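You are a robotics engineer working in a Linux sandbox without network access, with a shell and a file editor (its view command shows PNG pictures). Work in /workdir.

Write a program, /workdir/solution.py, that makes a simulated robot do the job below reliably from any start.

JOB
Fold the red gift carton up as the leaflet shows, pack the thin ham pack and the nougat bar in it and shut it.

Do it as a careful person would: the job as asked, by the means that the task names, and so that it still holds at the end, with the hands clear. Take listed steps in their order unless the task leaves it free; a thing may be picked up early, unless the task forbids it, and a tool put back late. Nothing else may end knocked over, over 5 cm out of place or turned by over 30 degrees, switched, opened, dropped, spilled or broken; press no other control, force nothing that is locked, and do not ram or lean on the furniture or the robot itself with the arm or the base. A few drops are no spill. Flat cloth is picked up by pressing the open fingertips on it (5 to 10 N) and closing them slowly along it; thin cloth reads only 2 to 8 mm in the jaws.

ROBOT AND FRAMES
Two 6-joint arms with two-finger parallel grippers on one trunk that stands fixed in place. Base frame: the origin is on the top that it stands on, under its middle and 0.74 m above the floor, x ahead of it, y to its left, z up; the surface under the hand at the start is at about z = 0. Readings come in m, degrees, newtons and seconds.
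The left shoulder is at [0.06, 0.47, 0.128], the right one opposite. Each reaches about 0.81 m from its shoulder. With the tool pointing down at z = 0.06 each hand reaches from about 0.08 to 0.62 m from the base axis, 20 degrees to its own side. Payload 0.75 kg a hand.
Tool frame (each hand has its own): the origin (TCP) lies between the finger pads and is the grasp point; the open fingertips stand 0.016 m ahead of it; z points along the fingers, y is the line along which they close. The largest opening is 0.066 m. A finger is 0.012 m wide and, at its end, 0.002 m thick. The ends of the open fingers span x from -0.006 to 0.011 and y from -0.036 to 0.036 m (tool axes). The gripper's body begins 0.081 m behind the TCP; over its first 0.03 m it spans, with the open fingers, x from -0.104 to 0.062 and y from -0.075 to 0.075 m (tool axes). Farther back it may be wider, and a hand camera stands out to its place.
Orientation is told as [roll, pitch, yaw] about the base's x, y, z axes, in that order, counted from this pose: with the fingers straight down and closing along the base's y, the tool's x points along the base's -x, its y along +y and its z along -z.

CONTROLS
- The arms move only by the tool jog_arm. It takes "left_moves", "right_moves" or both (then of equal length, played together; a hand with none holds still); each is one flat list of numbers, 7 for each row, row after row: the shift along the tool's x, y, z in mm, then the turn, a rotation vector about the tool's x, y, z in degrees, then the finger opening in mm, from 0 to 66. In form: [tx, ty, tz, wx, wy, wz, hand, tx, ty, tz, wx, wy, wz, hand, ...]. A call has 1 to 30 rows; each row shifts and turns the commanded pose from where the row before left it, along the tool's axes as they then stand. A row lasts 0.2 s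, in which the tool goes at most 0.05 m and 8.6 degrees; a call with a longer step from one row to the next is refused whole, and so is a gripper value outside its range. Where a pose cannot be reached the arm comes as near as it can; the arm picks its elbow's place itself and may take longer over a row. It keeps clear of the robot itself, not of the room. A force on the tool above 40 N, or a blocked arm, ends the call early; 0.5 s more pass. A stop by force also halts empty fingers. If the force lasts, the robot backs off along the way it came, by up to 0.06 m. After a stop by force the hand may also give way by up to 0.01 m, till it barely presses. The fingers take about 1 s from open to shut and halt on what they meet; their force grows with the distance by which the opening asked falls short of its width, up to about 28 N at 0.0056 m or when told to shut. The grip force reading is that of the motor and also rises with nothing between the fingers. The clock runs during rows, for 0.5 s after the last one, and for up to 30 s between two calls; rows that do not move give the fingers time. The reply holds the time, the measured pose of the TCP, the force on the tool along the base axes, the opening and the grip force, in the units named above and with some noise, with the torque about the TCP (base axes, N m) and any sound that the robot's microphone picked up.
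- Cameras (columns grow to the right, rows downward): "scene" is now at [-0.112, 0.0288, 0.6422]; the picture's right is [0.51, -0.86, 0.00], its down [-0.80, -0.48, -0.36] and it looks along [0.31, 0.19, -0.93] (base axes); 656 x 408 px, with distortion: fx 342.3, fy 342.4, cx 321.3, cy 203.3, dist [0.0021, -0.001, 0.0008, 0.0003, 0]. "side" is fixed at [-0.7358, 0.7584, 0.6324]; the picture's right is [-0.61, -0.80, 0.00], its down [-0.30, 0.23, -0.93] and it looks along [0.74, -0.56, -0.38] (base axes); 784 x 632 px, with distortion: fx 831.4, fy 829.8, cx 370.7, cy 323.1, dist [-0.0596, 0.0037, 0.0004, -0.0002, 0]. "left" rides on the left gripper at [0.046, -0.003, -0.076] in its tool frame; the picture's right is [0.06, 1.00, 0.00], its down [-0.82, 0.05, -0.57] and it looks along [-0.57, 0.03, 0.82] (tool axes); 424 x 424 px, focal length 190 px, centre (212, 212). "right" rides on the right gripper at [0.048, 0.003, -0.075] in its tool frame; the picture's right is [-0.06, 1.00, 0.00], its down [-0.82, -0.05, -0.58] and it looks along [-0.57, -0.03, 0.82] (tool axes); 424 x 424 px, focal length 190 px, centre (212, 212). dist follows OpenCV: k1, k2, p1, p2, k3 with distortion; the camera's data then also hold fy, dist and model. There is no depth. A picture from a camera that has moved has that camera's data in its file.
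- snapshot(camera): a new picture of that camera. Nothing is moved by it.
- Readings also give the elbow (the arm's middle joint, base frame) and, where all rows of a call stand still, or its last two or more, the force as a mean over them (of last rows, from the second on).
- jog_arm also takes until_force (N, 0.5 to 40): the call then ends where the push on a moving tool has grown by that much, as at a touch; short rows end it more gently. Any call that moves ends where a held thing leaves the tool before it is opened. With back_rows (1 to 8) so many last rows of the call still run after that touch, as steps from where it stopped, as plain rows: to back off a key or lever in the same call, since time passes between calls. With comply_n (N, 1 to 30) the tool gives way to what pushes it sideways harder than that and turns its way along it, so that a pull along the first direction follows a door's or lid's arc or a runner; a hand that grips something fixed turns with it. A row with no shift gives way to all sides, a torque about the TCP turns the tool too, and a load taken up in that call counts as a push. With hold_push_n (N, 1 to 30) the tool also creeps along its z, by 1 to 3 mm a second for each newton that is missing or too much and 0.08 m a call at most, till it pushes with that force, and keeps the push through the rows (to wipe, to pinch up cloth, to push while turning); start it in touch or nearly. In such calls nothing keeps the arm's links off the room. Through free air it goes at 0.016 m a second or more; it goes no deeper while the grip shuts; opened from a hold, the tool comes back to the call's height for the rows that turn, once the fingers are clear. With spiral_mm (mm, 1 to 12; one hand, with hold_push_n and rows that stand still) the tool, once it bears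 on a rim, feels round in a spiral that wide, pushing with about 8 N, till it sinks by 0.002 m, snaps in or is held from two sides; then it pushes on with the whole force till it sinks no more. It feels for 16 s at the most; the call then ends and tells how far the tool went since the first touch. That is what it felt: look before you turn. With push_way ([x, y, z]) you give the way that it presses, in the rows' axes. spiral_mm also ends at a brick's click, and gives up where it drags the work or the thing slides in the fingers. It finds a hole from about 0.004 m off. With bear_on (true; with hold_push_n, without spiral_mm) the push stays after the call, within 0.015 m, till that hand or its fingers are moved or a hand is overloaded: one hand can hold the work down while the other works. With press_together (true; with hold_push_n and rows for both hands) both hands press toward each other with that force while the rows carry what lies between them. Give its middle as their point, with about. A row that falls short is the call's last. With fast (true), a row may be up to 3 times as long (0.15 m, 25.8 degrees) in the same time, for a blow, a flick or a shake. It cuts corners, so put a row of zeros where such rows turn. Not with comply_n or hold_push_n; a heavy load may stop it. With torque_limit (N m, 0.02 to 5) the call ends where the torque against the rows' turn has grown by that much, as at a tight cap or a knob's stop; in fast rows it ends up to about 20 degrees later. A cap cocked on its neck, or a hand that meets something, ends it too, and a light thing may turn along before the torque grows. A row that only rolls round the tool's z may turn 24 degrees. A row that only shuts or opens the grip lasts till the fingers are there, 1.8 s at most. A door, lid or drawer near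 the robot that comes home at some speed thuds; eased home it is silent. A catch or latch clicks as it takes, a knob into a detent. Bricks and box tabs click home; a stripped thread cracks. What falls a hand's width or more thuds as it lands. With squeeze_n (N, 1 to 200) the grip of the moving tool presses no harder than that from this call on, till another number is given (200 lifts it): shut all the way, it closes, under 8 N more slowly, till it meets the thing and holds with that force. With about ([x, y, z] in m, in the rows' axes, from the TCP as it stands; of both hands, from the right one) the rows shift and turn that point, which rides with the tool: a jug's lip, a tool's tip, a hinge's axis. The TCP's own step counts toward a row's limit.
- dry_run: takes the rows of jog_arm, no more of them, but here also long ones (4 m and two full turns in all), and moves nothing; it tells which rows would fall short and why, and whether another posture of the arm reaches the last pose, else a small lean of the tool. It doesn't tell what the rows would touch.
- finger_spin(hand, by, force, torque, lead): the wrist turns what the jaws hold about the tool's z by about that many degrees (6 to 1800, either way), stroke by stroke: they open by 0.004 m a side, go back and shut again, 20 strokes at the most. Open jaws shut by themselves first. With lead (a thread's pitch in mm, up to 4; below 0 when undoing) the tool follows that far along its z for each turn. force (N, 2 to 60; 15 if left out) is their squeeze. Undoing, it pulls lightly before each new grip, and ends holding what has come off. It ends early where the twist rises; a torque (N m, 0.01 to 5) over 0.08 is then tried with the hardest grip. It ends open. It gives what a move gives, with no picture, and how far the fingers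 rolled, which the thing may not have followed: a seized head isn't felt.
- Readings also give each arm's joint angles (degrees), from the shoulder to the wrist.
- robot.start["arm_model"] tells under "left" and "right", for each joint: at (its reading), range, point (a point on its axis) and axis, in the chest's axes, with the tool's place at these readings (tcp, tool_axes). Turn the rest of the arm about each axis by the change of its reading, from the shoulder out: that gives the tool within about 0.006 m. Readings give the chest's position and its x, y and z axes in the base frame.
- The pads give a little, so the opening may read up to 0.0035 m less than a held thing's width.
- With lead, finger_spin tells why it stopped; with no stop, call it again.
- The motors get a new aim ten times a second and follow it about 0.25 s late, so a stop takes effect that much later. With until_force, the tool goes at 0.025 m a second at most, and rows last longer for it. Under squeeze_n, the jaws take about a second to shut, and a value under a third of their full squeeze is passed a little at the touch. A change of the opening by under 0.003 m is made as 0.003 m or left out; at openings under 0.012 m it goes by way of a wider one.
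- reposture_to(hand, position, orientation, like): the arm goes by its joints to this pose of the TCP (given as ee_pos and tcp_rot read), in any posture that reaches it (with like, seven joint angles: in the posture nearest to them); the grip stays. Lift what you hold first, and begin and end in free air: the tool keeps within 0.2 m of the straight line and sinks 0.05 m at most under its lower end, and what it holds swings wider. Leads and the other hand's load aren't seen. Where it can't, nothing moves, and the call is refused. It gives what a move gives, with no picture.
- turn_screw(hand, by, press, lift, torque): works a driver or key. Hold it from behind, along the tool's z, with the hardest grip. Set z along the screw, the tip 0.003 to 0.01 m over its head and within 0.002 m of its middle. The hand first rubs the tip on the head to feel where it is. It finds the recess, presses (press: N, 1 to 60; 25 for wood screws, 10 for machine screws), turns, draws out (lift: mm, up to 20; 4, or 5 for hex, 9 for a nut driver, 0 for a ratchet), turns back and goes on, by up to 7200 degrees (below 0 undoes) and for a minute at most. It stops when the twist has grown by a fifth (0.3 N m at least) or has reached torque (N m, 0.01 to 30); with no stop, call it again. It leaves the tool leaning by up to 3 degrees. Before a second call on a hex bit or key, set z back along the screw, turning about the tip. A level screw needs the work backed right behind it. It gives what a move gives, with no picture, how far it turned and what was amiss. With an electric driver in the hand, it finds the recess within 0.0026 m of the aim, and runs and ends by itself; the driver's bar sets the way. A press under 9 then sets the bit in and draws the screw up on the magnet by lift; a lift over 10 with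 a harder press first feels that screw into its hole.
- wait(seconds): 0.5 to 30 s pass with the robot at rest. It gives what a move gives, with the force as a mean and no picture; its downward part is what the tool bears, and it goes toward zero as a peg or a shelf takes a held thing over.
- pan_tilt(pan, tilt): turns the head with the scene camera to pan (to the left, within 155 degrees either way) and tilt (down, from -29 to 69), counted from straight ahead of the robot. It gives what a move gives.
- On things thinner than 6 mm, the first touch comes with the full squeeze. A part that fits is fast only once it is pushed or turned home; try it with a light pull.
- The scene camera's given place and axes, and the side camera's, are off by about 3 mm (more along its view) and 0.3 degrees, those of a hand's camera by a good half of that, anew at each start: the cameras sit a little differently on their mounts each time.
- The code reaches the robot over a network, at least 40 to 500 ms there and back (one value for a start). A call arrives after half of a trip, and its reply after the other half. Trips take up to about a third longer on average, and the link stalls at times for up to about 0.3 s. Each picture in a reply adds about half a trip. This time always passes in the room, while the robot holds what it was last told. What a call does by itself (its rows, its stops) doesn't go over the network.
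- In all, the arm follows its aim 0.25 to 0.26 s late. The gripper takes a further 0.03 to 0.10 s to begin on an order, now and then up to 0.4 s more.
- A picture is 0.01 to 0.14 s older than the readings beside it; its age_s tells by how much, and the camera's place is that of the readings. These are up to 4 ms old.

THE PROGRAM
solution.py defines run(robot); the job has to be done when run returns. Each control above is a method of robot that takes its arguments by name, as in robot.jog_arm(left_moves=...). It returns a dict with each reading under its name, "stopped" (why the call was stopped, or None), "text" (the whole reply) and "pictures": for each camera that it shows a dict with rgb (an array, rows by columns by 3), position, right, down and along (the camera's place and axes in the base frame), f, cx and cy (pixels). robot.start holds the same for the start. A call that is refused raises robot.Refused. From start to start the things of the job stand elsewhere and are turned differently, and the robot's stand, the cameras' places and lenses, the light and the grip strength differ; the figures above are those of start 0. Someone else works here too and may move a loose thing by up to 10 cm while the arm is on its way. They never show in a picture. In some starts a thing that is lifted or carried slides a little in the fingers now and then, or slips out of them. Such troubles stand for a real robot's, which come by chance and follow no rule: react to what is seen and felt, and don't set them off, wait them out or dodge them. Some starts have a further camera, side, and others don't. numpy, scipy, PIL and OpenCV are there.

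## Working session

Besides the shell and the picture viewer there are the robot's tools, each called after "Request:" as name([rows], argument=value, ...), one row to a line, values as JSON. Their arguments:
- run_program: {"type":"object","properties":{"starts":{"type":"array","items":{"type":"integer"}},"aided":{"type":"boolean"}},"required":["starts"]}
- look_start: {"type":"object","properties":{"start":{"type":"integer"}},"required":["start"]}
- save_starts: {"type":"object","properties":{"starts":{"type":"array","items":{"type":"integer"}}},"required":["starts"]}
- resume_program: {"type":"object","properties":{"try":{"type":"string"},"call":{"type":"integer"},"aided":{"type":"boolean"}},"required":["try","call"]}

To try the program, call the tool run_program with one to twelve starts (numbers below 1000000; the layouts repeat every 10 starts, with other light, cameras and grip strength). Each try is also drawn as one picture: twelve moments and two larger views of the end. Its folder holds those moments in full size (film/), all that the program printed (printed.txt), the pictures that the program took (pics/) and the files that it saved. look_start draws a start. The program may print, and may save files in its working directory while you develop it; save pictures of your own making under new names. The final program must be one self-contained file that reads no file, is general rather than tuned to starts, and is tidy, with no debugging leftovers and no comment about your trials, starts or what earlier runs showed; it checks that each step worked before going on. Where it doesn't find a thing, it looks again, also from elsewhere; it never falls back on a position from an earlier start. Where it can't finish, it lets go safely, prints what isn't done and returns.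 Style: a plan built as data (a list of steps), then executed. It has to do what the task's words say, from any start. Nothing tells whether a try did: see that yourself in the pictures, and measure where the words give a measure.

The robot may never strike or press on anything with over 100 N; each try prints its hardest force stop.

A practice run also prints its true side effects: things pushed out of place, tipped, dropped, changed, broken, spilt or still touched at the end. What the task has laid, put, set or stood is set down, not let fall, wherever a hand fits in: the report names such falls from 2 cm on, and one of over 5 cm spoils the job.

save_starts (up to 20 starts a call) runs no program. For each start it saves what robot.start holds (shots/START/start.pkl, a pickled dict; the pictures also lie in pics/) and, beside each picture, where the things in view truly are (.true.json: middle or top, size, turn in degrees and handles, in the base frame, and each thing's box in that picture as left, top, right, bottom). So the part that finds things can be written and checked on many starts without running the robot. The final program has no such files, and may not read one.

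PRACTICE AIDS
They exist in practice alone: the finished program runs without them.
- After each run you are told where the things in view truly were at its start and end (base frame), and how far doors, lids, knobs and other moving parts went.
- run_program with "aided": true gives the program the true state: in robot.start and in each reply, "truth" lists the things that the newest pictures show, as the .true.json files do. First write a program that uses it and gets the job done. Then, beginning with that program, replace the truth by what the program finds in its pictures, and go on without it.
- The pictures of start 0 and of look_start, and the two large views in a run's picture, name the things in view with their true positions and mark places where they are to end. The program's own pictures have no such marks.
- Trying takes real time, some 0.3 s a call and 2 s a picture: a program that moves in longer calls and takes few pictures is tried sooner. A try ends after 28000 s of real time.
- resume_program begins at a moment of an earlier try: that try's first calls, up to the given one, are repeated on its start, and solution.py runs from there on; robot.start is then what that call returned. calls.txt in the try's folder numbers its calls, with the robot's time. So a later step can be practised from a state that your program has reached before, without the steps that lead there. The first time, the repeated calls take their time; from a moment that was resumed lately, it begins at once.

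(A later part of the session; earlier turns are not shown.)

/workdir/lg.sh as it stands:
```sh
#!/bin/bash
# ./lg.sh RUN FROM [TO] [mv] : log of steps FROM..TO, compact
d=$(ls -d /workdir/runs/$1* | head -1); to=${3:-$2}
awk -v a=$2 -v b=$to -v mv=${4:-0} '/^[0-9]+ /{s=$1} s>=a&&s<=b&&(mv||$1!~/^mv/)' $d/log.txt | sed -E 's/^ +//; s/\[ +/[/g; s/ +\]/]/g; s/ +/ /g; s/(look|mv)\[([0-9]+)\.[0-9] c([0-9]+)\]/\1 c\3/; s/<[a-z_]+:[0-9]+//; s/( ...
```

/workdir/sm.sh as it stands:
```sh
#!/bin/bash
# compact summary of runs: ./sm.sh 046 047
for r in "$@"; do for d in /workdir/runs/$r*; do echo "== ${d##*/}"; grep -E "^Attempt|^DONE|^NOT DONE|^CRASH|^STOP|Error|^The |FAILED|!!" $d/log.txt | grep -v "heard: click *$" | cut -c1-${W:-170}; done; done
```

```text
truly, parts that move: red gift carton right front ear turns from 90 (shut) to 0 (open) degrees: -0 at the start, -21 to 159.4 on the way, 89.3 at the end; red gift carton right wall top turns from 90 (shut) to 0 (open) degrees: -0 at the start, -0.1 to 95.4 on the way, 93.7 at the end; red gift carton right inner wall turns from 90 (shut) to 0 (open) degrees: -0 at the start, -0 to 109.3 on the way, 85.5 at the end; red gift carton right outer wall turns from 90 (shut) to 0 (open) degrees: -0 at the start, -0 to 90.5 on the way, 89.5 at the end; red gift carton front wall turns from 90 (shut) to 0 (open) degrees: 0 at the start, 0 to 143.7 on the way, 89 at the end; red gift carton right back ear turns from 90 (shut) to 0 (open) degrees: 0 at the start, -1.1 to 159.4 on the way, 89.3 at the end; red gift carton back wall turns from 90 (shut) to 0 (open) degrees: -0 at the start, -0 to 91.5 on the way, 91.4 at the end; red gift carton left back ear turns from 90 (shut) to 0 (open) degrees: 0 at the start, -4.1 to 156 on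 the way, 89.3 at the end

start 158: the program ran to its end; ended at 1140 s after 462 calls; force stops 0; side effects: none; picture: runs/087_start158/film.png
truly, at the start (base frame, m): red gift carton middle [0.207, 0.173, 0.002], turned -80.0 degrees; thin ham pack middle [0.275, 0.418, 0.009], turned -148.0 degrees; red gift carton inside top [0.211, 0.174, 0.003], turned -80.0 degrees; nougat bar middle [0.198, -0.099, 0.008], turned 151.0 degrees; barrel lid middle [0.31, -0.505, 0.014], turned -90.0 degrees; sealing ring middle [0.31, -0.59, 0.005], turned -90.0 degrees; round nozzle middle [0.215, -0.537, 0.029], turned -90.0 degrees; star nozzle middle [0.215, -0.602, 0.029], turned -90.0 degrees; nozzle holder middle [0.312, -0.672, 0.016], turned -80.0 degrees; nozzle block middle [0.215, -0.632, 0.027], turned -90.0 degrees; red gift carton left lid wing middle [0.327, 0.29, 0.002], turned to 0.0 degrees (shut 90.0, open 0.0); red gift carton left back ear middle [0.257, 0.285, 0.002], turned to 0.0 degrees (shut 90.0, open 0.0); red gift carton left inner wall middle [0.177, 0.342, 0.002], turned to -0.0 degrees (shut 90.0, open 0.0); red gift carton left wall top middle [0.182, 0.313, 0.002], turned to -0.0 degrees (shut 90.0, open 0.0); red gift carton left outer wall middle [0.187, 0.284, 0.002], turned to -0.0 degrees (shut 90.0, open 0.0); red gift carton lid middle [0.344, 0.198, 0.002], turned to -0.0 degrees (shut 90.0, open 0.0)
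truly, at the end (base frame, m): red gift carton middle [0.302, -0.015, 0.002], turned -89.0 degrees; thin ham pack middle [0.305, -0.018, 0.012], turned 89.0 degrees; red gift carton inside top [0.306, -0.015, 0.003], turned -89.0 degrees; nougat bar middle [0.305, -0.014, 0.028], turned 90.0 degrees; barrel lid middle [0.31, -0.505, 0.014], turned -90.0 degrees; round nozzle middle [0.215, -0.537, 0.029], turned -90.0 degrees; red gift carton right wall top middle [0.303, -0.097, 0.054], turned to 94.2 degrees (shut 90.0, open 0.0); red gift carton right outer wall middle [0.303, -0.101, 0.028], turned to 89.5 degrees (shut 90.0, open 0.0); red gift carton right back ear middle [0.327, -0.097, 0.026], turned to 89.3 degrees (shut 90.0, open 0.0); red gift carton right inner wall middle [0.303, -0.093, 0.028], turned to 85.0 degrees (shut 90.0, open 0.0); red gift carton right front ear middle [0.277, -0.098, 0.027], turned to 89.3 degrees (shut 90.0, open 0.0); red gift carton right lid wing middle [0.304, -0.088, 0.034], turned to 92.4 degrees (shut 90.0, open 0.0); red gift carton left wall top middle [0.3, 0.068, 0.054], turned to 93.4 degrees (shut 90.0, open 0.0); sealing ring middle [0.31, -0.59, 0.005], turned -90.0 degrees; red gift carton left outer wall middle [0.3, 0.071, 0.028], turned to 89.5 degrees (shut 90.0, open 0.0); star nozzle middle [0.215, -0.602, 0.029], turned -90.0 degrees
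truly, parts that move: red gift carton left lid wing turns from 90 (shut) to 0 (open) degrees: 0 at the start, -0.1 to 162.1 on the way, 94.6 at the end; red gift carton left back ear turns from 90 (shut) to 0 (open) degrees: 0 at the start, -4.3 to 158.2 on the way, 89.3 at the end; red gift carton left inner wall turns from 90 (shut) to 0 (open) degrees: -0 at the start, -0 to 109 on the way, 85.8 at the end; red gift carton left wall top turns from 90 (shut) to 0 (open) degrees: -0 at the start, -0 to 98.4 on the way, 93.4 at the end; red gift carton left outer wall turns from 90 (shut) to 0 (open) degrees: -0 at the start, -0.2 to 90.5 on the way, 89.5 at the end; red gift carton lid turns from 90 (shut) to 0 (open) degrees: -0 at the start, -63.1 to 91.5 on the way, 91.5 at the end; red gift carton back wall turns from 90 (shut) to 0 (open) degrees: -0 at the start, -0 to 91.5 on the way, 91.4 at the end; red gift carton tuck flap turns from 90 (shut) to 0 (open) degrees: -0 at the start, -4.9 to 110.8 on the way, 88 at the end

start 159: the program ran to its end; ended at 1249 s after 513 calls; force stops 0; side effects: none; picture: runs/087_start159/film.png
truly, at the start (base frame, m): red gift carton middle [0.306, 0.181, 0.002], turned 121.0 degrees; thin ham pack middle [0.32, 0.498, 0.009], turned 95.0 degrees; red gift carton inside top [0.302, 0.179, 0.003], turned 121.0 degrees; nougat bar middle [0.31, -0.115, 0.008], turned -114.0 degrees; sealing ring middle [0.31, -0.49, 0.005], turned -90.0 degrees; barrel lid middle [0.31, -0.405, 0.014], turned -90.0 degrees; nozzle holder middle [0.312, -0.572, 0.016], turned -80.0 degrees; star nozzle middle [0.215, -0.502, 0.029], turned -90.0 degrees; round nozzle middle [0.215, -0.437, 0.029],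 turned -90.0 degrees; nozzle block middle [0.215, -0.532, 0.027], turned -90.0 degrees; flat nozzle middle [0.215, -0.567, 0.029], turned -90.0 degrees; red gift carton right front ear middle [0.313, 0.302, 0.002], turned to -0.0 degrees (shut 90.0, open 0.0); red gift carton right inner wall middle [0.218, 0.328, 0.002], turned to -0.0 degrees (shut 90.0, open 0.0); red gift carton right wall top middle [0.233, 0.303, 0.002], turned to -0.0 degrees (shut 90.0, open 0.0); red gift carton front wall middle [0.366, 0.216, 0.002], turned to 0.0 degrees (shut 90.0, open 0.0); red gift carton right outer wall middle [0.248, 0.277, 0.002], turned to -0.0 degrees (shut 90.0, open 0.0)
truly, at the end (base frame, m): red gift carton middle [0.304, -0.004, 0.002], turned -84.0 degrees; thin ham pack middle [0.307, 0.001, 0.012], turned -85.0 degrees; red gift carton inside top [0.308, -0.004, 0.003], turned -84.0 degrees; nougat bar middle [0.307, -0.005, 0.028], turned -84.0 degrees; barrel lid middle [0.31, -0.405, 0.014], turned -90.0 degrees; round nozzle middle [0.215, -0.437, 0.029], turned -90.0 degrees; sealing ring middle [0.31, -0.49, 0.005], turned -90.0 degrees; star nozzle middle [0.215, -0.502, 0.029], turned -90.0 degrees; nozzle block middle [0.215, -0.532, 0.027], turned -90.0 degrees; red gift carton right wall top middle [0.312, -0.087, 0.054], turned to 94.0 degrees (shut 90.0, open 0.0); nozzle holder middle [0.312, -0.572, 0.016], turned -80.0 degrees; red gift carton right outer wall middle [0.313, -0.09, 0.028], turned to 89.5 degrees (shut 90.0, open 0.0); flat nozzle middle [0.215, -0.567, 0.029], turned -90.0 degrees; red gift carton right front ear middle [0.287, -0.089, 0.027], turned to 89.3 degrees (shut 90.0, open 0.0); red gift carton right inner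 wall middle [0.312, -0.083, 0.028], turned to 85.2 degrees (shut 90.0, open 0.0); red gift carton left wall top middle [0.296, 0.078, 0.054], turned to 93.8 degrees (shut 90.0, open 0.0)
truly, parts that move: red gift carton right front ear turns from 90 (shut) to 0 (open) degrees: -0 at the start, -22.7 to 155.6 on the way, 89.3 at the end; red gift carton right inner wall turns from 90 (shut) to 0 (open) degrees: -0 at the start, -0.5 to 109.6 on the way, 85.2 at the end; red gift carton right wall top turns from 90 (shut) to 0 (open) degrees: -0 at the start, -0.1 to 95.3 on the way, 94 at the end; red gift carton front wall turns from 90 (shut) to 0 (open) degrees: 0 at the start, 0 to 144.3 on the way, 89 at the end; red gift carton right outer wall turns from 90 (shut) to 0 (open) degrees: -0 at the start, -0 to 90.5 on the way, 89.5 at the end; red gift carton right back ear turns from 90 (shut) to 0 (open) degrees: 0 at the start, -1.1 to 157.1 on the way, 89.3 at the end; red gift carton back wall turns from 90 (shut) to 0 (open) degrees: -0 at the start, -0.1 to 91.5 on the way, 91.4 at the end; red gift carton right lid wing turns from 90 (shut) to 0 (open) degrees: 0 at the start, -0.1 to 158.4 on the way, 92.2 at the end

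start 160: the program ran to its end; ended at 1063 s after 449 calls; force stops 0; side effects: none; picture: runs/087_start160/film.png
truly, at the start (base frame, m): red gift carton middle [0.316, 0.006, 0.002], turned -80.0 degrees; thin ham pack middle [0.217, 0.285, 0.009], turned -9.0 degrees; red gift carton inside top [0.32, 0.006, 0.003], turned -80.0 degrees; nougat bar middle [0.104, -0.055, 0.008], turned 67.0 degrees; red gift carton right outer wall middle [0.336, -0.105, 0.002], turned to -0.0 degrees (shut 90.0, open 0.0); red gift carton right back ear middle [0.401, -0.082, 0.002], turned to 0.0 degrees (shut 90.0, open 0.0); red gift carton right wall top middle [0.341, -0.135, 0.002], turned to -0.0 degrees (shut 90.0, open 0.0); red gift carton right front ear middle [0.267, -0.106, 0.002], turned to -0.0 degrees (shut 90.0, open 0.0); red gift carton right inner wall middle [0.346, -0.163, 0.002], turned to -0.0 degrees (shut 90.0, open 0.0); red gift carton back wall middle [0.385, 0.018, 0.002], turned to -0.0 degrees (shut 90.0, open 0.0); red gift carton front wall middle [0.247, -0.007, 0.002], turned to 0.0 degrees (shut 90.0, open 0.0); red gift carton right lid wing middle [0.469, -0.062, 0.002], turned to 0.0 degrees (shut 90.0, open 0.0); red gift carton lid middle [0.452, 0.03, 0.002], turned to -0.0 degrees (shut 90.0, open 0.0); red gift carton left back ear middle [0.365, 0.117, 0.002], turned to 0.0 degrees (shut 90.0, open 0.0); red gift carton left outer wall middle [0.296, 0.116, 0.002], turned to -0.0 degrees (shut 90.0, open 0.0); red gift carton left front ear middle [0.231, 0.093, 0.002], turned to -0.0 degrees (shut 90.0, open 0.0)
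truly, at the end (base frame, m): red gift carton middle [0.305, -0.001, 0.002], turned -88.0 degrees; thin ham pack middle [0.308, 0.003, 0.012], turned -88.0 degrees; red gift carton inside top [0.309, 0.0, 0.003], turned -88.0 degrees; nougat bar middle [0.307, 0.0, 0.028], turned 92.0 degrees; barrel lid middle [0.31, -0.455, 0.014], turned -90.0 degrees; round nozzle middle [0.215, -0.488, 0.029], turned -90.0 degrees; sealing ring middle [0.31, -0.54, 0.005], turned -90.0 degrees; star nozzle middle [0.215, -0.553, 0.029], turned -90.0 degrees; red gift carton right wall top middle [0.308, -0.083, 0.054], turned to 93.2 degrees (shut 90.0, open 0.0); red gift carton left wall top middle [0.302, 0.082, 0.054], turned to 93.9 degrees (shut 90.0, open 0.0); red gift carton right outer wall middle [0.308, -0.087, 0.028], turned to 89.5 degrees (shut 90.0, open 0.0); red gift carton left outer wall middle [0.302, 0.085, 0.028], turned to 89.5 degrees (shut 90.0, open 0.0); red gift carton left back ear middle [0.326, 0.083, 0.026], turned to 89.3 degrees (shut 90.0, open 0.0); red gift carton right back ear middle [0.332, -0.082, 0.026], turned to 89.3 degrees (shut 90.0, open 0.0); red gift carton right front ear middle [0.282, -0.084, 0.027], turned to 89.3 degrees (shut 90.0, open 0.0); red gift carton right inner wall middle [0.308, -0.079, 0.028], turned to 86.1 degrees (shut 90.0, open 0.0)
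truly, parts that move: red gift carton right outer wall turns from 90 (shut) to 0 (open) degrees: -0 at the start, -0 to 90.5 on the way, 89.5 at the end; red gift carton right back ear turns from 90 (shut) to 0 (open) degrees: 0 at the start, -1.1 to 156.3 on the way, 89.3 at the end; red gift carton right wall top turns from 90 (shut) to 0 (open) degrees: -0 at the start, -0.1 to 94.7 on the way, 93.2 at the end; red gift carton right front ear turns from 90 (shut) to 0 (open) degrees: -0 at the start, -17.2 to 154.1 on the way, 89.3 at the end; red gift carton right inner wall turns from 90 (shut) to 0 (open) degrees: -0 at the start, -0 to 108.8 on the way, 86.1 at the end; red gift carton back wall turns from 90 (shut) to 0 (open) degrees: -0 at the start, -0 to 91.5 on the way, 91.4 at the end; red gift carton front wall turns from 90 (shut) to 0 (open) degrees: 0 at the start, 0 to 142.3 on the way, 89 at the end; red gift carton right lid wing turns from 90 (shut) to 0 (open) degrees: 0 at the start, 0 to 161.9 on the way, 94.6 at the end

start 161: the program ran to its end; ended at 1228 s after 506 calls; force stops 0; side effects: none; picture: runs/087_start161/film.png
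truly, at the start (base frame, m): red gift carton middle [0.255, 0.159, 0.002], turned -147.0 degrees; thin ham pack middle [0.17, 0.354, 0.009], turned -167.0 degrees; red gift carton inside top [0.257, 0.156, 0.003], turned -147.0 degrees; nougat bar middle [0.089, -0.177, 0.008], turned 37.0 degrees; barrel lid middle [0.31, -0.405, 0.014], turned -90.0 degrees; sealing ring middle [0.31, -0.49, 0.005], turned -90.0 degrees; nozzle holder middle [0.312, -0.572, 0.016], turned -80.0 degrees; round nozzle middle [0.215, -0.437, 0.029], turned -90.0 degrees; star nozzle middle [0.215, -0.502, 0.029], turned -90.0 degrees; nozzle block middle [0.215, -0.532, 0.027], turned -90.0 degrees; flat nozzle middle [0.215, -0.567, 0.029], turned -90.0 degrees; red gift carton left front ear middle [0.301, 0.271, 0.002], turned to -0.0 degrees (shut 90.0, open 0.0); red gift carton left inner wall middle [0.398, 0.253, 0.002], turned to -0.0 degrees (shut 90.0, open 0.0); red gift carton left wall top middle [0.374, 0.237, 0.002], turned to -0.0 degrees (shut 90.0, open 0.0); red gift carton left outer wall middle [0.349, 0.221, 0.002], turned to -0.0 degrees (shut 90.0, open 0.0); gift box leaflet middle [0.6, 0.302, 0.133], turned -77.0 degrees
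truly, at the end (base frame, m): red gift carton middle [0.301, -0.015, 0.002], turned -85.0 degrees; thin ham pack middle [0.306, -0.02, 0.012], turned 95.0 degrees; red gift carton inside top [0.305, -0.015, 0.003], turned -85.0 degrees; nougat bar middle [0.305, -0.013, 0.028], turned 94.0 degrees; barrel lid middle [0.31, -0.405, 0.014], turned -90.0 degrees; round nozzle middle [0.215, -0.437, 0.029], turned -90.0 degrees; sealing ring middle [0.31, -0.49, 0.005], turned -90.0 degrees; star nozzle middle [0.215, -0.502, 0.029], turned -90.0 degrees; red gift carton right wall top middle [0.309, -0.098, 0.054], turned to 94.0 degrees (shut 90.0, open 0.0); nozzle block middle [0.215, -0.532, 0.027], turned -90.0 degrees; red gift carton right outer wall middle [0.309, -0.101, 0.028], turned to 89.5 degrees (shut 90.0, open 0.0); nozzle holder middle [0.312, -0.572, 0.016], turned -80.0 degrees; red gift carton right front ear middle [0.283, -0.1, 0.027], turned to 89.3 degrees (shut 90.0, open 0.0); flat nozzle middle [0.215, -0.567, 0.029], turned -90.0 degrees; red gift carton right inner wall middle [0.308, -0.094, 0.028], turned to 85.2 degrees (shut 90.0, open 0.0); red gift carton right back ear middle [0.333, -0.096, 0.026], turned to 89.3 degrees (shut 90.0, open 0.0)
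truly, parts that move: red gift carton left front ear turns from 90 (shut) to 0 (open) degrees: -0 at the start, -20.5 to 159.2 on the way, 89.4 at the end; red gift carton left inner wall turns from 90 (shut) to 0 (open) degrees: -0 at the start, -0 to 110.8 on the way, 86.1 at the end; red gift carton left wall top turns from 90 (shut) to 0 (open) degrees: -0 at the start, -0.1 to 98.9 on the way, 93.2 at the end; red gift carton left outer wall turns from 90 (shut) to 0 (open) degrees: -0 at the start, -0.1 to 90.5 on the way, 89.5 at the end; red gift carton front wall turns from 90 (shut) to 0 (open) degrees: 0 at the start, 0 to 143.5 on the way, 89 at the end; red gift carton left back ear turns from 90 (shut) to 0 (open) degrees: 0 at the start, -4.5 to 157 on the way, 89.3 at the end; red gift carton right front ear turns from 90 (shut) to 0 (open) degrees: -0 at the start, -20.5 to 159.8 on the way, 89.3 at the end; red gift carton right outer wall turns from 90 (shut) to 0 (open) degrees: -0 at the start, -0 to 90.5 on the way, 89.5 at the end

start 162: the program ran to its end; ended at 1167 s after 471 calls; force stops 0; side effects: none; picture: runs/087_start162/film.png
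truly, at the start (base frame, m): red gift carton middle [0.17, 0.224, 0.002], turned -43.0 degrees; thin ham pack middle [0.202, 0.451, 0.009], turned 166.0 degrees; red gift carton inside top [0.173, 0.227, 0.003], turned -43.0 degrees; nougat bar middle [0.043, -0.119, 0.008], turned -24.0 degrees; red gift carton right inner wall middle [0.295, 0.106, 0.002], turned to -0.0 degrees (shut 90.0, open 0.0); red gift carton right wall top middle [0.274, 0.126, 0.002], turned to -0.0 degrees (shut 90.0, open 0.0); red gift carton right front ear middle [0.197, 0.105, 0.002], turned to -0.0 degrees (shut 90.0, open 0.0); red gift carton right outer wall middle [0.252, 0.147, 0.002], turned to -0.0 degrees (shut 90.0, open 0.0); red gift carton tuck flap middle [0.309, 0.372, 0.002], turned to -0.0 degrees (shut 90.0, open 0.0); red gift carton right back ear middle [0.29, 0.204, 0.002], turned to 0.0 degrees (shut 90.0, open 0.0); red gift carton lid middle [0.265, 0.325, 0.002], turned to -0.0 degrees (shut 90.0, open 0.0); red gift carton right lid wing middle [0.333, 0.26, 0.002], turned to 0.0 degrees (shut 90.0, open 0.0); red gift carton left lid wing middle [0.197, 0.388, 0.002], turned to 0.0 degrees (shut 90.0, open 0.0); red gift carton front wall middle [0.122, 0.173, 0.002], turned to 0.0 degrees (shut 90.0, open 0.0); red gift carton back wall middle [0.218, 0.275, 0.002], turned to -0.0 degrees (shut 90.0, open 0.0); red gift carton left back ear middle [0.144, 0.343, 0.002], turned to 0.0 degrees (shut 90.0, open 0.0)
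truly, at the end (base frame, m): red gift carton middle [0.295, -0.012, 0.002], turned -88.0 degrees; thin ham pack middle [0.297, -0.018, 0.012], turned 91.0 degrees; nougat bar middle [0.299, -0.014, 0.028], turned -89.0 degrees; barrel lid middle [0.31, -0.405, 0.014], turned -90.0 degrees; round nozzle middle [0.215, -0.438, 0.029], turned -90.0 degrees; sealing ring middle [0.31, -0.49, 0.005], turned -90.0 degrees; star nozzle middle [0.215, -0.503, 0.029], turned -90.0 degrees; nozzle block middle [0.215, -0.533, 0.027], turned -90.0 degrees; red gift carton right wall top middle [0.297, -0.094, 0.054], turned to 93.5 degrees (shut 90.0, open 0.0); nozzle holder middle [0.312, -0.572, 0.016], turned -80.0 degrees; flat nozzle middle [0.215, -0.568, 0.029], turned -90.0 degrees; red gift carton right outer wall middle [0.297, -0.098, 0.028], turned to 89.5 degrees (shut 90.0, open 0.0); red gift carton right back ear middle [0.321, -0.094, 0.026], turned to 89.3 degrees (shut 90.0, open 0.0); red gift carton right inner wall middle [0.297, -0.091, 0.028], turned to 85.7 degrees (shut 90.0, open 0.0); red gift carton right front ear middle [0.271, -0.095, 0.027], turned to 89.3 degrees (shut 90.0, open 0.0); red gift carton right lid wing middle [0.298, -0.085, 0.034], turned to 92.2 degrees (shut 90.0, open 0.0)
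truly, parts that move: red gift carton right inner wall turns from 90 (shut) to 0 (open) degrees: -0 at the start, -0 to 109.4 on the way, 85.7 at the end; red gift carton right wall top turns from 90 (shut) to 0 (open) degrees: -0 at the start, -0.1 to 95 on the way, 93.5 at the end; red gift carton right front ear turns from 90 (shut) to 0 (open) degrees: -0 at the start, -21 to 156.8 on the way, 89.3 at the end; red gift carton right outer wall turns from 90 (shut) to 0 (open) degrees: -0 at the start, -0 to 90.5 on the way, 89.5 at the end; red gift carton tuck flap turns from 90 (shut) to 0 (open) degrees: -0 at the start, -4 to 113.4 on the way, 88 at the end; red gift carton right back ear turns from 90 (shut) to 0 (open) degrees: 0 at the start, -1.1 to 155.7 on the way, 89.3 at the end; red gift carton lid turns from 90 (shut) to 0 (open) degrees: -0 at the start, -71.9 to 91.5 on the way, 91.5 at the end; red gift carton right lid wing turns from 90 (shut) to 0 (open) degrees: 0 at the start, -0.1 to 158.1 on the way, 92.2 at the end

start 163: the program ran to its end; ended at 1139 s after 484 calls; force stops 0; side effects: none; picture: runs/087_start163/film.png
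truly, at the start (base frame, m): red gift carton middle [0.29, 0.275, 0.002], turned -149.0 degrees; thin ham pack middle [0.204, 0.503, 0.009], turned -162.0 degrees; red gift carton inside top [0.292, 0.271, 0.003], turned -149.0 degrees; nougat bar middle [0.098, -0.103, 0.008], turned 176.0 degrees; barrel lid middle [0.31, -0.405, 0.014], turned -90.0 degrees; sealing ring middle [0.31, -0.49, 0.005], turned -90.0 degrees; nozzle holder middle [0.312, -0.572, 0.016], turned -80.0 degrees; round nozzle middle [0.215, -0.437, 0.029], turned -90.0 degrees; star nozzle middle [0.215, -0.502, 0.029], turned -90.0 degrees; nozzle block middle [0.215, -0.532, 0.027], turned -90.0 degrees; flat nozzle middle [0.215, -0.567, 0.029], turned -90.0 degrees; red gift carton left front ear middle [0.34, 0.386, 0.002], turned to -0.0 degrees (shut 90.0, open 0.0); red gift carton front wall middle [0.253, 0.334, 0.002], turned to 0.0 degrees (shut 90.0, open 0.0); red gift carton left outer wall middle [0.386, 0.333, 0.002], turned to -0.0 degrees (shut 90.0, open 0.0); red gift carton left wall top middle [0.411, 0.349, 0.002], turned to -0.0 degrees (shut 90.0, open 0.0); red gift carton left inner wall middle [0.436, 0.364, 0.002], turned to -0.0 degrees (shut 90.0, open 0.0)
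truly, at the end (base frame, m): red gift carton middle [0.312, -0.009, 0.002], turned -86.0 degrees; thin ham pack middle [0.315, -0.012, 0.012], turned 92.0 degrees; red gift carton inside top [0.316, -0.008, 0.003], turned -86.0 degrees; nougat bar middle [0.315, -0.01, 0.028], turned -86.0 degrees; barrel lid middle [0.31, -0.405, 0.014], turned -90.0 degrees; round nozzle middle [0.215, -0.437, 0.029], turned -90.0 degrees; sealing ring middle [0.31, -0.49, 0.005], turned -90.0 degrees; star nozzle middle [0.215, -0.502, 0.029], turned -90.0 degrees; nozzle block middle [0.215, -0.532, 0.027], turned -90.0 degrees; red gift carton right wall top middle [0.317, -0.091, 0.054], turned to 93.5 degrees (shut 90.0, open 0.0); nozzle holder middle [0.312, -0.572, 0.016], turned -80.0 degrees; red gift carton right outer wall middle [0.317, -0.094, 0.028], turned to 89.5 degrees (shut 90.0, open 0.0); flat nozzle middle [0.215, -0.567, 0.029], turned -90.0 degrees; red gift carton left wall top middle [0.306, 0.074, 0.054], turned to 94.2 degrees (shut 90.0, open 0.0); red gift carton right front ear middle [0.291, -0.093, 0.027], turned to 89.3 degrees (shut 90.0, open 0.0); red gift carton right back ear middle [0.341, -0.089, 0.026], turned to 89.3 degrees (shut 90.0, open 0.0)
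truly, parts that move: red gift carton left front ear turns from 90 (shut) to 0 (open) degrees: -0 at the start, -19.9 to 157.4 on the way, 89.3 at the end; red gift carton front wall turns from 90 (shut) to 0 (open) degrees: 0 at the start, 0 to 143.3 on the way, 89 at the end; red gift carton left outer wall turns from 90 (shut) to 0 (open) degrees: -0 at the start, -0.2 to 90.5 on the way, 89.5 at the end; red gift carton left wall top turns from 90 (shut) to 0 (open) degrees: -0 at the start, -0.1 to 98.7 on the way, 94.2 at the end; red gift carton left inner wall turns from 90 (shut) to 0 (open) degrees: -0 at the start, -0 to 108.4 on the way, 85 at the end; red gift carton back wall turns from 90 (shut) to 0 (open) degrees: -0 at the start, -0 to 91.5 on the way, 91.4 at the end; red gift carton left back ear turns from 90 (shut) to 0 (open) degrees: 0 at the start, -4.9 to 157.2 on the way, 89.3 at the end; red gift carton right front ear turns from 90 (shut) to 0 (open) degrees: -0 at the start, -19.9 to 157.5 on the way, 89.3 at the end
```

```bash
cd /workdir; W=150 ./sm.sh 087 | cut -c1-170; grep -h "^DONE" runs/087_start*/log.txt | cut -c1-260
```

```text
== 087_start152
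      !! 1137.2 jog_arm shut_lid:1581 stopped in row 23 (right hand): the held thing left the tool; the commanded pose is now the measured one | stopp
DONE 1192.4 {'F': 90, 'B': 91, 'Lo': 90, 'Ro': 90, 'Lfe': 90, 'Rfe': 89, 'lid': 92, 'tuck': 88, 'Lbe': 91, 'Rbe': 89, 'Rt': 95, 'Ri': 85, 'Lt': 94, 'L
== 087_start153
Attempt 1 to pack the ham failed: the ham pack isn't where it was.
      !! 1119.2 jog_arm shut_lid:1581 stopped in row 23 (right hand): the held thing left the tool; the commanded pose is now the measured one | stopp
DONE 1170.5 {'F': 90, 'B': 92, 'Lo': 90, 'Ro': 89, 'Lfe': 89, 'Rfe': 89, 'lid': 92, 'tuck': 88, 'Lbe': 90, 'Rbe': 90, 'Rt': 95, 'Ri': 85, 'Lt': 94, 'L
== 087_start154
DONE 1311.2 {'F': 90, 'B': 91, 'Lo': 89, 'Ro': 90, 'Lfe': 91, 'Rfe': 91, 'lid': 92, 'tuck': 88, 'Lbe': 89, 'Rbe': 89, 'Rt': 94, 'Ri': 85, 'Lt': 94, 'L
== 087_start155
      !! 1055.0 jog_arm shut_lid:1581 stopped in row 23 (right hand): the held thing left the tool; the commanded pose is now the measured one | stopp
DONE 1106.8 {'F': 88, 'B': 91, 'Lo': 89, 'Ro': 90, 'Lfe': 91, 'Rfe': 89, 'lid': 92, 'tuck': 88, 'Lbe': 89, 'Rbe': 91, 'Rt': 95, 'Ri': 86, 'Lt': 94, 'L
== 087_start156
Attempt 1 to put the nougat bar aside failed: the nougat bar isn't where it was.
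Attempt 2 to put the nougat bar aside failed: the nougat bar isn't where it was.
DONE 1149.5 {'F': 90, 'B': 91, 'Lo': 89, 'Ro': 90, 'Lfe': 90, 'Rfe': 89, 'lid': 92, 'Lt': 94, 'tuck': 88, 'Lbe': 89, 'Rbe': 90, 'Rt': 95, 'Ri': 84, 'L
== 087_start157
      !! 1216.6 jog_arm shut_lid:1581 stopped in row 23 (right hand): the held thing left the tool; the commanded pose is now the measured one | stopp
DONE 1278.0 {'F': 90, 'B': 92, 'Lo': 89, 'Ro': 89, 'Lfe': 89, 'Rfe': 90, 'lid': 92, 'tuck': 88, 'Lbe': 90, 'Lt': 94, 'Rbe': 90, 'Rt': 95, 'Ri': 84, 'L
== 087_start158
DONE 1139.9 {'F': 90, 'B': 92, 'Lo': 90, 'Ro': 90, 'Lfe': 89, 'Rfe': 89, 'lid': 92, 'tuck': 88, 'Lbe': 89, 'Rbe': 90, 'Rt': 95, 'Ri': 84, 'Lt': 94, 'L
== 087_start159
      !! 227.6 jog_arm turn_blank:1118<slide_blank:1134 right hand out of reach, approached as far as the arm can: row 12 (row 12: the arm would meet 
Attempt 1 to slide the blank between the arms failed: a move ended early (out of reach).
      !! 1197.1 jog_arm shut_lid:1581 stopped in row 23 (right hand): the held thing left the tool; the commanded pose is now the measured one | stopp
DONE 1248.7 {'F': 90, 'B': 92, 'Lo': 90, 'Ro': 90, 'Lfe': 89, 'Rfe': 89, 'lid': 92, 'tuck': 88, 'Lbe': 90, 'Rbe': 90, 'Rt': 95, 'Ri': 85, 'Lt': 94, 'L
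== 087_start160
      !! 1007.6 jog_arm shut_lid:1581 stopped in row 23 (right hand): the held thing left the tool; the commanded pose is now the measured one | stopp
DONE 1063.1 {'F': 90, 'B': 92, 'Lo': 90, 'Ro': 90, 'Lfe': 90, 'Rfe': 90, 'lid': 92, 'tuck': 88, 'Lbe': 89, 'Rbe': 89, 'Rt': 94, 'Ri': 86, 'Lt': 94, 'L
== 087_start161
      !! 1016.1 jog_arm pack:1536 stopped in row 10 (left hand): the held thing left the tool; the commanded pose is now the measured one | stopped
Attempt 1 to pack the ham failed: a move ended early (stopped in row 10 (left hand): the held thing left the tool).
DONE 1227.8 {'F': 90, 'B': 91, 'Lo': 89, 'Ro': 89, 'Lfe': 89, 'Rfe': 89, 'lid': 92, 'tuck': 88, 'Lbe': 90, 'Rbe': 90, 'Rt': 95, 'Ri': 84, 'Lt': 94, 'L
== 087_start162
DONE 1166.2 {'F': 88, 'B': 91, 'Lo': 90, 'Ro': 90, 'Lfe': 89, 'Rfe': 90, 'lid': 92, 'tuck': 88, 'Lbe': 91, 'Rbe': 89, 'Rt': 95, 'Ri': 84, 'Lt': 94, 'L
== 087_start163
DONE 1138.5 {'F': 88, 'B': 92, 'Lo': 90, 'Ro': 90, 'Lfe': 91, 'Rfe': 90, 'lid': 92, 'tuck': 88, 'Lbe': 90, 'Rbe': 90, 'Rt': 94, 'Ri': 85, 'Lt': 94, 'L
DONE 1192.4 {'F': 90, 'B': 91, 'Lo': 90, 'Ro': 90, 'Lfe': 90, 'Rfe': 89, 'lid': 92, 'tuck': 88, 'Lbe': 91, 'Rbe': 89, 'Rt': 95, 'Ri': 85, 'Lt': 94, 'Li': 86, 'Lw': 92, 'Rw': 93}
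DONE 1170.5 {'F': 90, 'B': 92, 'Lo': 90, 'Ro': 89, 'Lfe': 89, 'Rfe': 89, 'lid': 92, 'tuck': 88, 'Lbe': 90, 'Rbe': 90, 'Rt': 95, 'Ri': 85, 'Lt': 94, 'Li': 86, 'Lw': 90, 'Rw': 91}
DONE 1311.2 {'F': 90, 'B': 91, 'Lo': 89, 'Ro': 90, 'Lfe': 91, 'Rfe': 91, 'lid': 92, 'tuck': 88, 'Lbe': 89, 'Rbe': 89, 'Rt': 94, 'Ri': 85, 'Lt': 94, 'Li': 85, 'Lw': 95, 'Rw': 93}
DONE 1106.8 {'F': 88, 'B': 91, 'Lo': 89, 'Ro': 90, 'Lfe': 91, 'Rfe': 89, 'lid': 92, 'tuck': 88, 'Lbe': 89, 'Rbe': 91, 'Rt': 95, 'Ri': 86, 'Lt': 94, 'Li': 85, 'Lw': 91, 'Rw': 92}
DONE 1149.5 {'F': 90, 'B': 91, 'Lo': 89, 'Ro': 90, 'Lfe': 90, 'Rfe': 89, 'lid': 92, 'Lt': 94, 'tuck': 88, 'Lbe': 89, 'Rbe': 90, 'Rt': 95, 'Ri': 84, 'Li': 86, 'Lw': 92, 'Rw': 94}
DONE 1278.0 {'F': 90, 'B': 92, 'Lo': 89, 'Ro': 89, 'Lfe': 89, 'Rfe': 90, 'lid': 92, 'tuck': 88, 'Lbe': 90, 'Lt': 94, 'Rbe': 90, 'Rt': 95, 'Ri': 84, 'Li': 86, 'Lw': 93, 'Rw': 94}
DONE 1139.9 {'F': 90, 'B': 92, 'Lo': 90, 'Ro': 90, 'Lfe': 89, 'Rfe': 89, 'lid': 92, 'tuck': 88, 'Lbe': 89, 'Rbe': 90, 'Rt': 95, 'Ri': 84, 'Lt': 94, 'Li': 86, 'Lw': 95, 'Rw': 93}
DONE 1248.7 {'F': 90, 'B': 92, 'Lo': 90, 'Ro': 90, 'Lfe': 89, 'Rfe': 89, 'lid': 92, 'tuck': 88, 'Lbe': 90, 'Rbe': 90, 'Rt': 95, 'Ri': 85, 'Lt': 94, 'Li': 85, 'Lw': 91, 'Rw': 92}
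DONE 1063.1 {'F': 90, 'B': 92, 'Lo': 90, 'Ro': 90, 'Lfe': 90, 'Rfe': 90, 'lid': 92, 'tuck': 88, 'Lbe': 89, 'Rbe': 89, 'Rt': 94, 'Ri': 86, 'Lt': 94, 'Li': 85, 'Lw': 94, 'Rw': 95}
DONE 1227.8 {'F': 90, 'B': 91, 'Lo': 89, 'Ro': 89, 'Lfe': 89, 'Rfe': 89, 'lid': 92, 'tuck': 88, 'Lbe': 90, 'Rbe': 90, 'Rt': 95, 'Ri': 84, 'Lt': 94, 'Li': 86, 'Lw': 93, 'Rw': 93}
DONE 1166.2 {'F': 88, 'B': 91, 'Lo': 90, 'Ro': 90, 'Lfe': 89, 'Rfe': 90, 'lid': 92, 'tuck': 88, 'Lbe': 91, 'Rbe': 89, 'Rt': 95, 'Ri': 84, 'Lt': 94, 'Li': 86, 'Lw': 95, 'Rw': 92}
DONE 1138.5 {'F': 88, 'B': 92, 'Lo': 90, 'Ro': 90, 'Lfe': 91, 'Rfe': 90, 'lid': 92, 'tuck': 88, 'Lbe': 90, 'Rbe': 90, 'Rt': 94, 'Ri': 85, 'Lt': 94, 'Li': 85, 'Lw': 93, 'Rw': 90}
```

```bash
cd /workdir && W=170 ./lg.sh 087_start156 2 2 1 | grep -v "park\|back_off" | head -24 | cut -c1-150; W=170 ./lg.sh 087_start161 21 21 1 | grep -v "park\|back_off" | cut -c1-150 | head -40
```

```text
2 put the nougat bar aside [97.3 c37 cpu5]
look c38 put_aside:1067 err[0.1 4.3 -0.2] n288/0.98 
find[c39] locate:950 nougat bar r520 0.87 at[318.1 -86.3 -80] err[3.1 3.6 -2]
c41 pick:1010 r to[318 -86 100] e[0.2 1.9 -1.1] F[-2 -3 -1] w66.1 
find[c42] look_down_at:983 nougat bar r60 0.80 at[318.1 -86.3 -80] err[3.1 3.6 -2]
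find[c42] look_down_at:984 nougat bar r8 0.83 at[317.7 -84.4 -78] err[1.1 3.6 0]
c43 grasp_for:972 r to[318 -84 100] e[0.7 -0.2 -1.2] F[-2 -4 -1] w66.1 
c45 pick:1013 r to[318 -84 28] e[-0.9 -0.7 -2.6] F[1 -0 2] w66.1 
find[c46] look_down_at:983 nougat bar r60 0.56 at[317.7 -84.4 -80] err[1.1 3.6 -2]
find[c46] look_down_at:984 nougat bar r8 0.52 at[317.7 -84.4 -78] err[1.1 3.6 0]
Attempt 1 to put the nougat bar aside failed: the nougat bar isn't where it was.
look c54 put_aside:1067 err[0 4.4 -0.2] n288/0.98 
find[c55] locate:950 nougat bar r520 0.87 at[318.1 -86.3 -80] err[3.1 3.6 -2]
c57 pick:1010 r to[318 -86 100] e[0.8 0.2 -0.2] F[-2 -4 -1] w66.1 
find[c58] look_down_at:983 nougat bar r60 0.81 at[318.1 -86.3 -80] err[3.1 3.6 -2]
find[c58] look_down_at:984 nougat bar r8 0.84 at[317.7 -84.4 -78] err[1.1 3.6 0]
c59 grasp_for:972 r to[318 -84 100] e[1.8 -1 -0.4] F[-3 -4 -0] w66.1 
c61 pick:1013 r to[318 -84 28] e[0.5 -0.8 -2] F[1 0 1] w66.1 
find[c62] look_down_at:983 nougat bar r60 0.52 at[317.7 -84.4 -80] err[1.1 3.6 -2]
find[c62] look_down_at:984 nougat bar r8 0.50 at[317.7 -84.4 -78] err[1.1 3.6 0]
Attempt 2 to put the nougat bar aside failed: the nougat bar isn't where it was.
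look c70 put_aside:1067 err[0 4.3 -0.2] n288/0.98 
find[c71] locate:950 nougat bar r520 0.87 at[318.1 -86.3 -80] err[3.1 3.6 -2]
c73 pick:1010 r to[318 -86 100] e[0.9 0.7 -0.6] F[-2 -4 -1] w66.1 
21 pack the ham [976.9 c380 cpu29]
c381 release:1174 l to[120 -50 100] e[-1.2 -0.5 -2.5] F[-4 1 -0] w0.0 
look c386 pack:1526 err[1 5.5 -0.5] n174/0.84 ~B:88 ~lid:-38 
find[c387] locate:950 ham pack r520 0.82 at[280 472 -90] err[4.1 5.9 -1]
c390 pick:1010 l to[280 472 100] e[-1.5 1 -1.2] F[3 -1 0] w65.9 
find[c391] look_down_at:983 ham pack r60 0.78 at[280 472 -90] err[4.1 5.9 -1]
find[c391] look_down_at:984 ham pack r8 0.79 at[278 471 -90] err[5.1 3.9 -1]
c392 grasp_for:972 l to[278 471 100] e[-0.9 0.8 -1.3] F[2 1 1] w65.9 
c394 pick:1013 l to[278 471 28] e[-0.6 -0.5 -0.6] F[0 1 2] w65.9 
find[c395] look_down_at:983 ham pack r60 0.73 at[278 471 -90] err[5.1 3.9 -1]
find[c395] look_down_at:984 ham pack r8 0.75 at[279 471 -90] err[5.1 4.9 -1]
c396 pick:1018 l to[278 471 8] e[-1.5 -0.6 -0.2] F[1 0 1] w65.9 
c397 pick:1019 l to[278 471 8] e[-2.3 -0.6 -1.5] F[0 0 0] w37.8 
c398 pick:1021 l to[278 471 40] e[0.2 -0.5 -1.4] F[-1 -1 -3] w37.8 
look c399 pack:1535 err[1 5.6 -0.6] n171/0.83 ~B:88 ~lid:-37 
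!! 1016.1 jog_arm pack:1536 stopped in row 10 (left hand): the held thing left the tool
Attempt 1 to pack the ham failed: a move ended early (stopped in row 10 (left hand): the held thing left the tool).
look c414 pack:1526 err[0.9 5.5 -0.5] n173/0.86 ~B:88 ~lid:-38 
c416 pack:1529 l to[0 -3 85] e[1 1.2 -1.8] F[6 -2 -1] w46.1 
find[c417] offset_of:1500 ham pack r(60, 24) 0.06 at[336.3 -64.9 -70.5] err[406.4 293.9 49.5]
c418 leave:1512 l to[150 -90 110] e[-0.6 0.1 -1.3] F[-3 1 -0] w46.1 
find[c421] locate:950 ham pack r520 0.86 at[289.8 431.5 -120] err[-0.2 5.4 0]
c423 pick:1010 l to[290 432 100] e[-0.1 0.5 -1.8] F[2 -1 1] w65.0 
find[c424] look_down_at:983 ham pack r60 0.78 at[287.8 428.1 -120] err[3.8 5.4 0]
find[c424] look_down_at:984 ham pack r8 0.79 at[287.4 429.4 -120] err[2.8 4.4 0]
c425 grasp_for:972 l to[287 429 100] e[0.1 0.4 -1] F[3 -0 0] w65.0 
c427 pick:1013 l to[287 429 28] e[-0.3 -1.2 0.3] F[-0 -1 1] w65.0 
find[c428] look_down_at:983 ham pack r60 0.78 at[287.4 429.4 -120] err[2.8 4.4 0]
find[c428] look_down_at:984 ham pack r8 0.78 at[286.9 428.6 -120] err[3.8 4.4 0]
c429 pick:1018 l to[287 429 8] e[-0.9 -1.2 1.9] F[-0 -1 2] w65.0 
c430 pick:1019 l to[287 429 8] e[-2 -0.8 -0.4] F[0 -1 2] w37.8 
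c431 pick:1021 l to[287 429 40] e[-0.2 -0.3 -0.2] F[-0 0 -3] w37.8 
look c432 pack:1535 err[1 5.5 -0.6] n171/0.84 ~B:88 ~lid:-38 
c434 pack:1536 l to[0 -3 85] e[1.7 2.1 -3.2] F[5 -2 -2] w37.8 
find[c435] offset_of:1500 ham pack r(60, 10) 0.63 at[309.1 -10.6 94.4] err[4.9 -5.5 -0.6]
c436 lay_down:1519 l to[-0 2 14] e[1.4 0.6 -0.7] F[-1 -0 5] w37.8 
c437 let_go_of:1032 l to[-0 3 14] e[1.5 0.7 -0.8] F[0 -1 1] w43.5 
c438 lay_down:1521 l to[-0 -3 95] e[-0.7 -2 -0.4] F[-0 2 -2] w43.7 
find[c439] offset_of:1500 ham pack r(60, 24) 0.83 at[313.5 -10.3 94.4] err[4.2 -5.9 -0.6]
c440 leave:1512 l to[150 -90 110] e[-0.2 0.6 -0.3] F[-3 2 0] w43.7 
```

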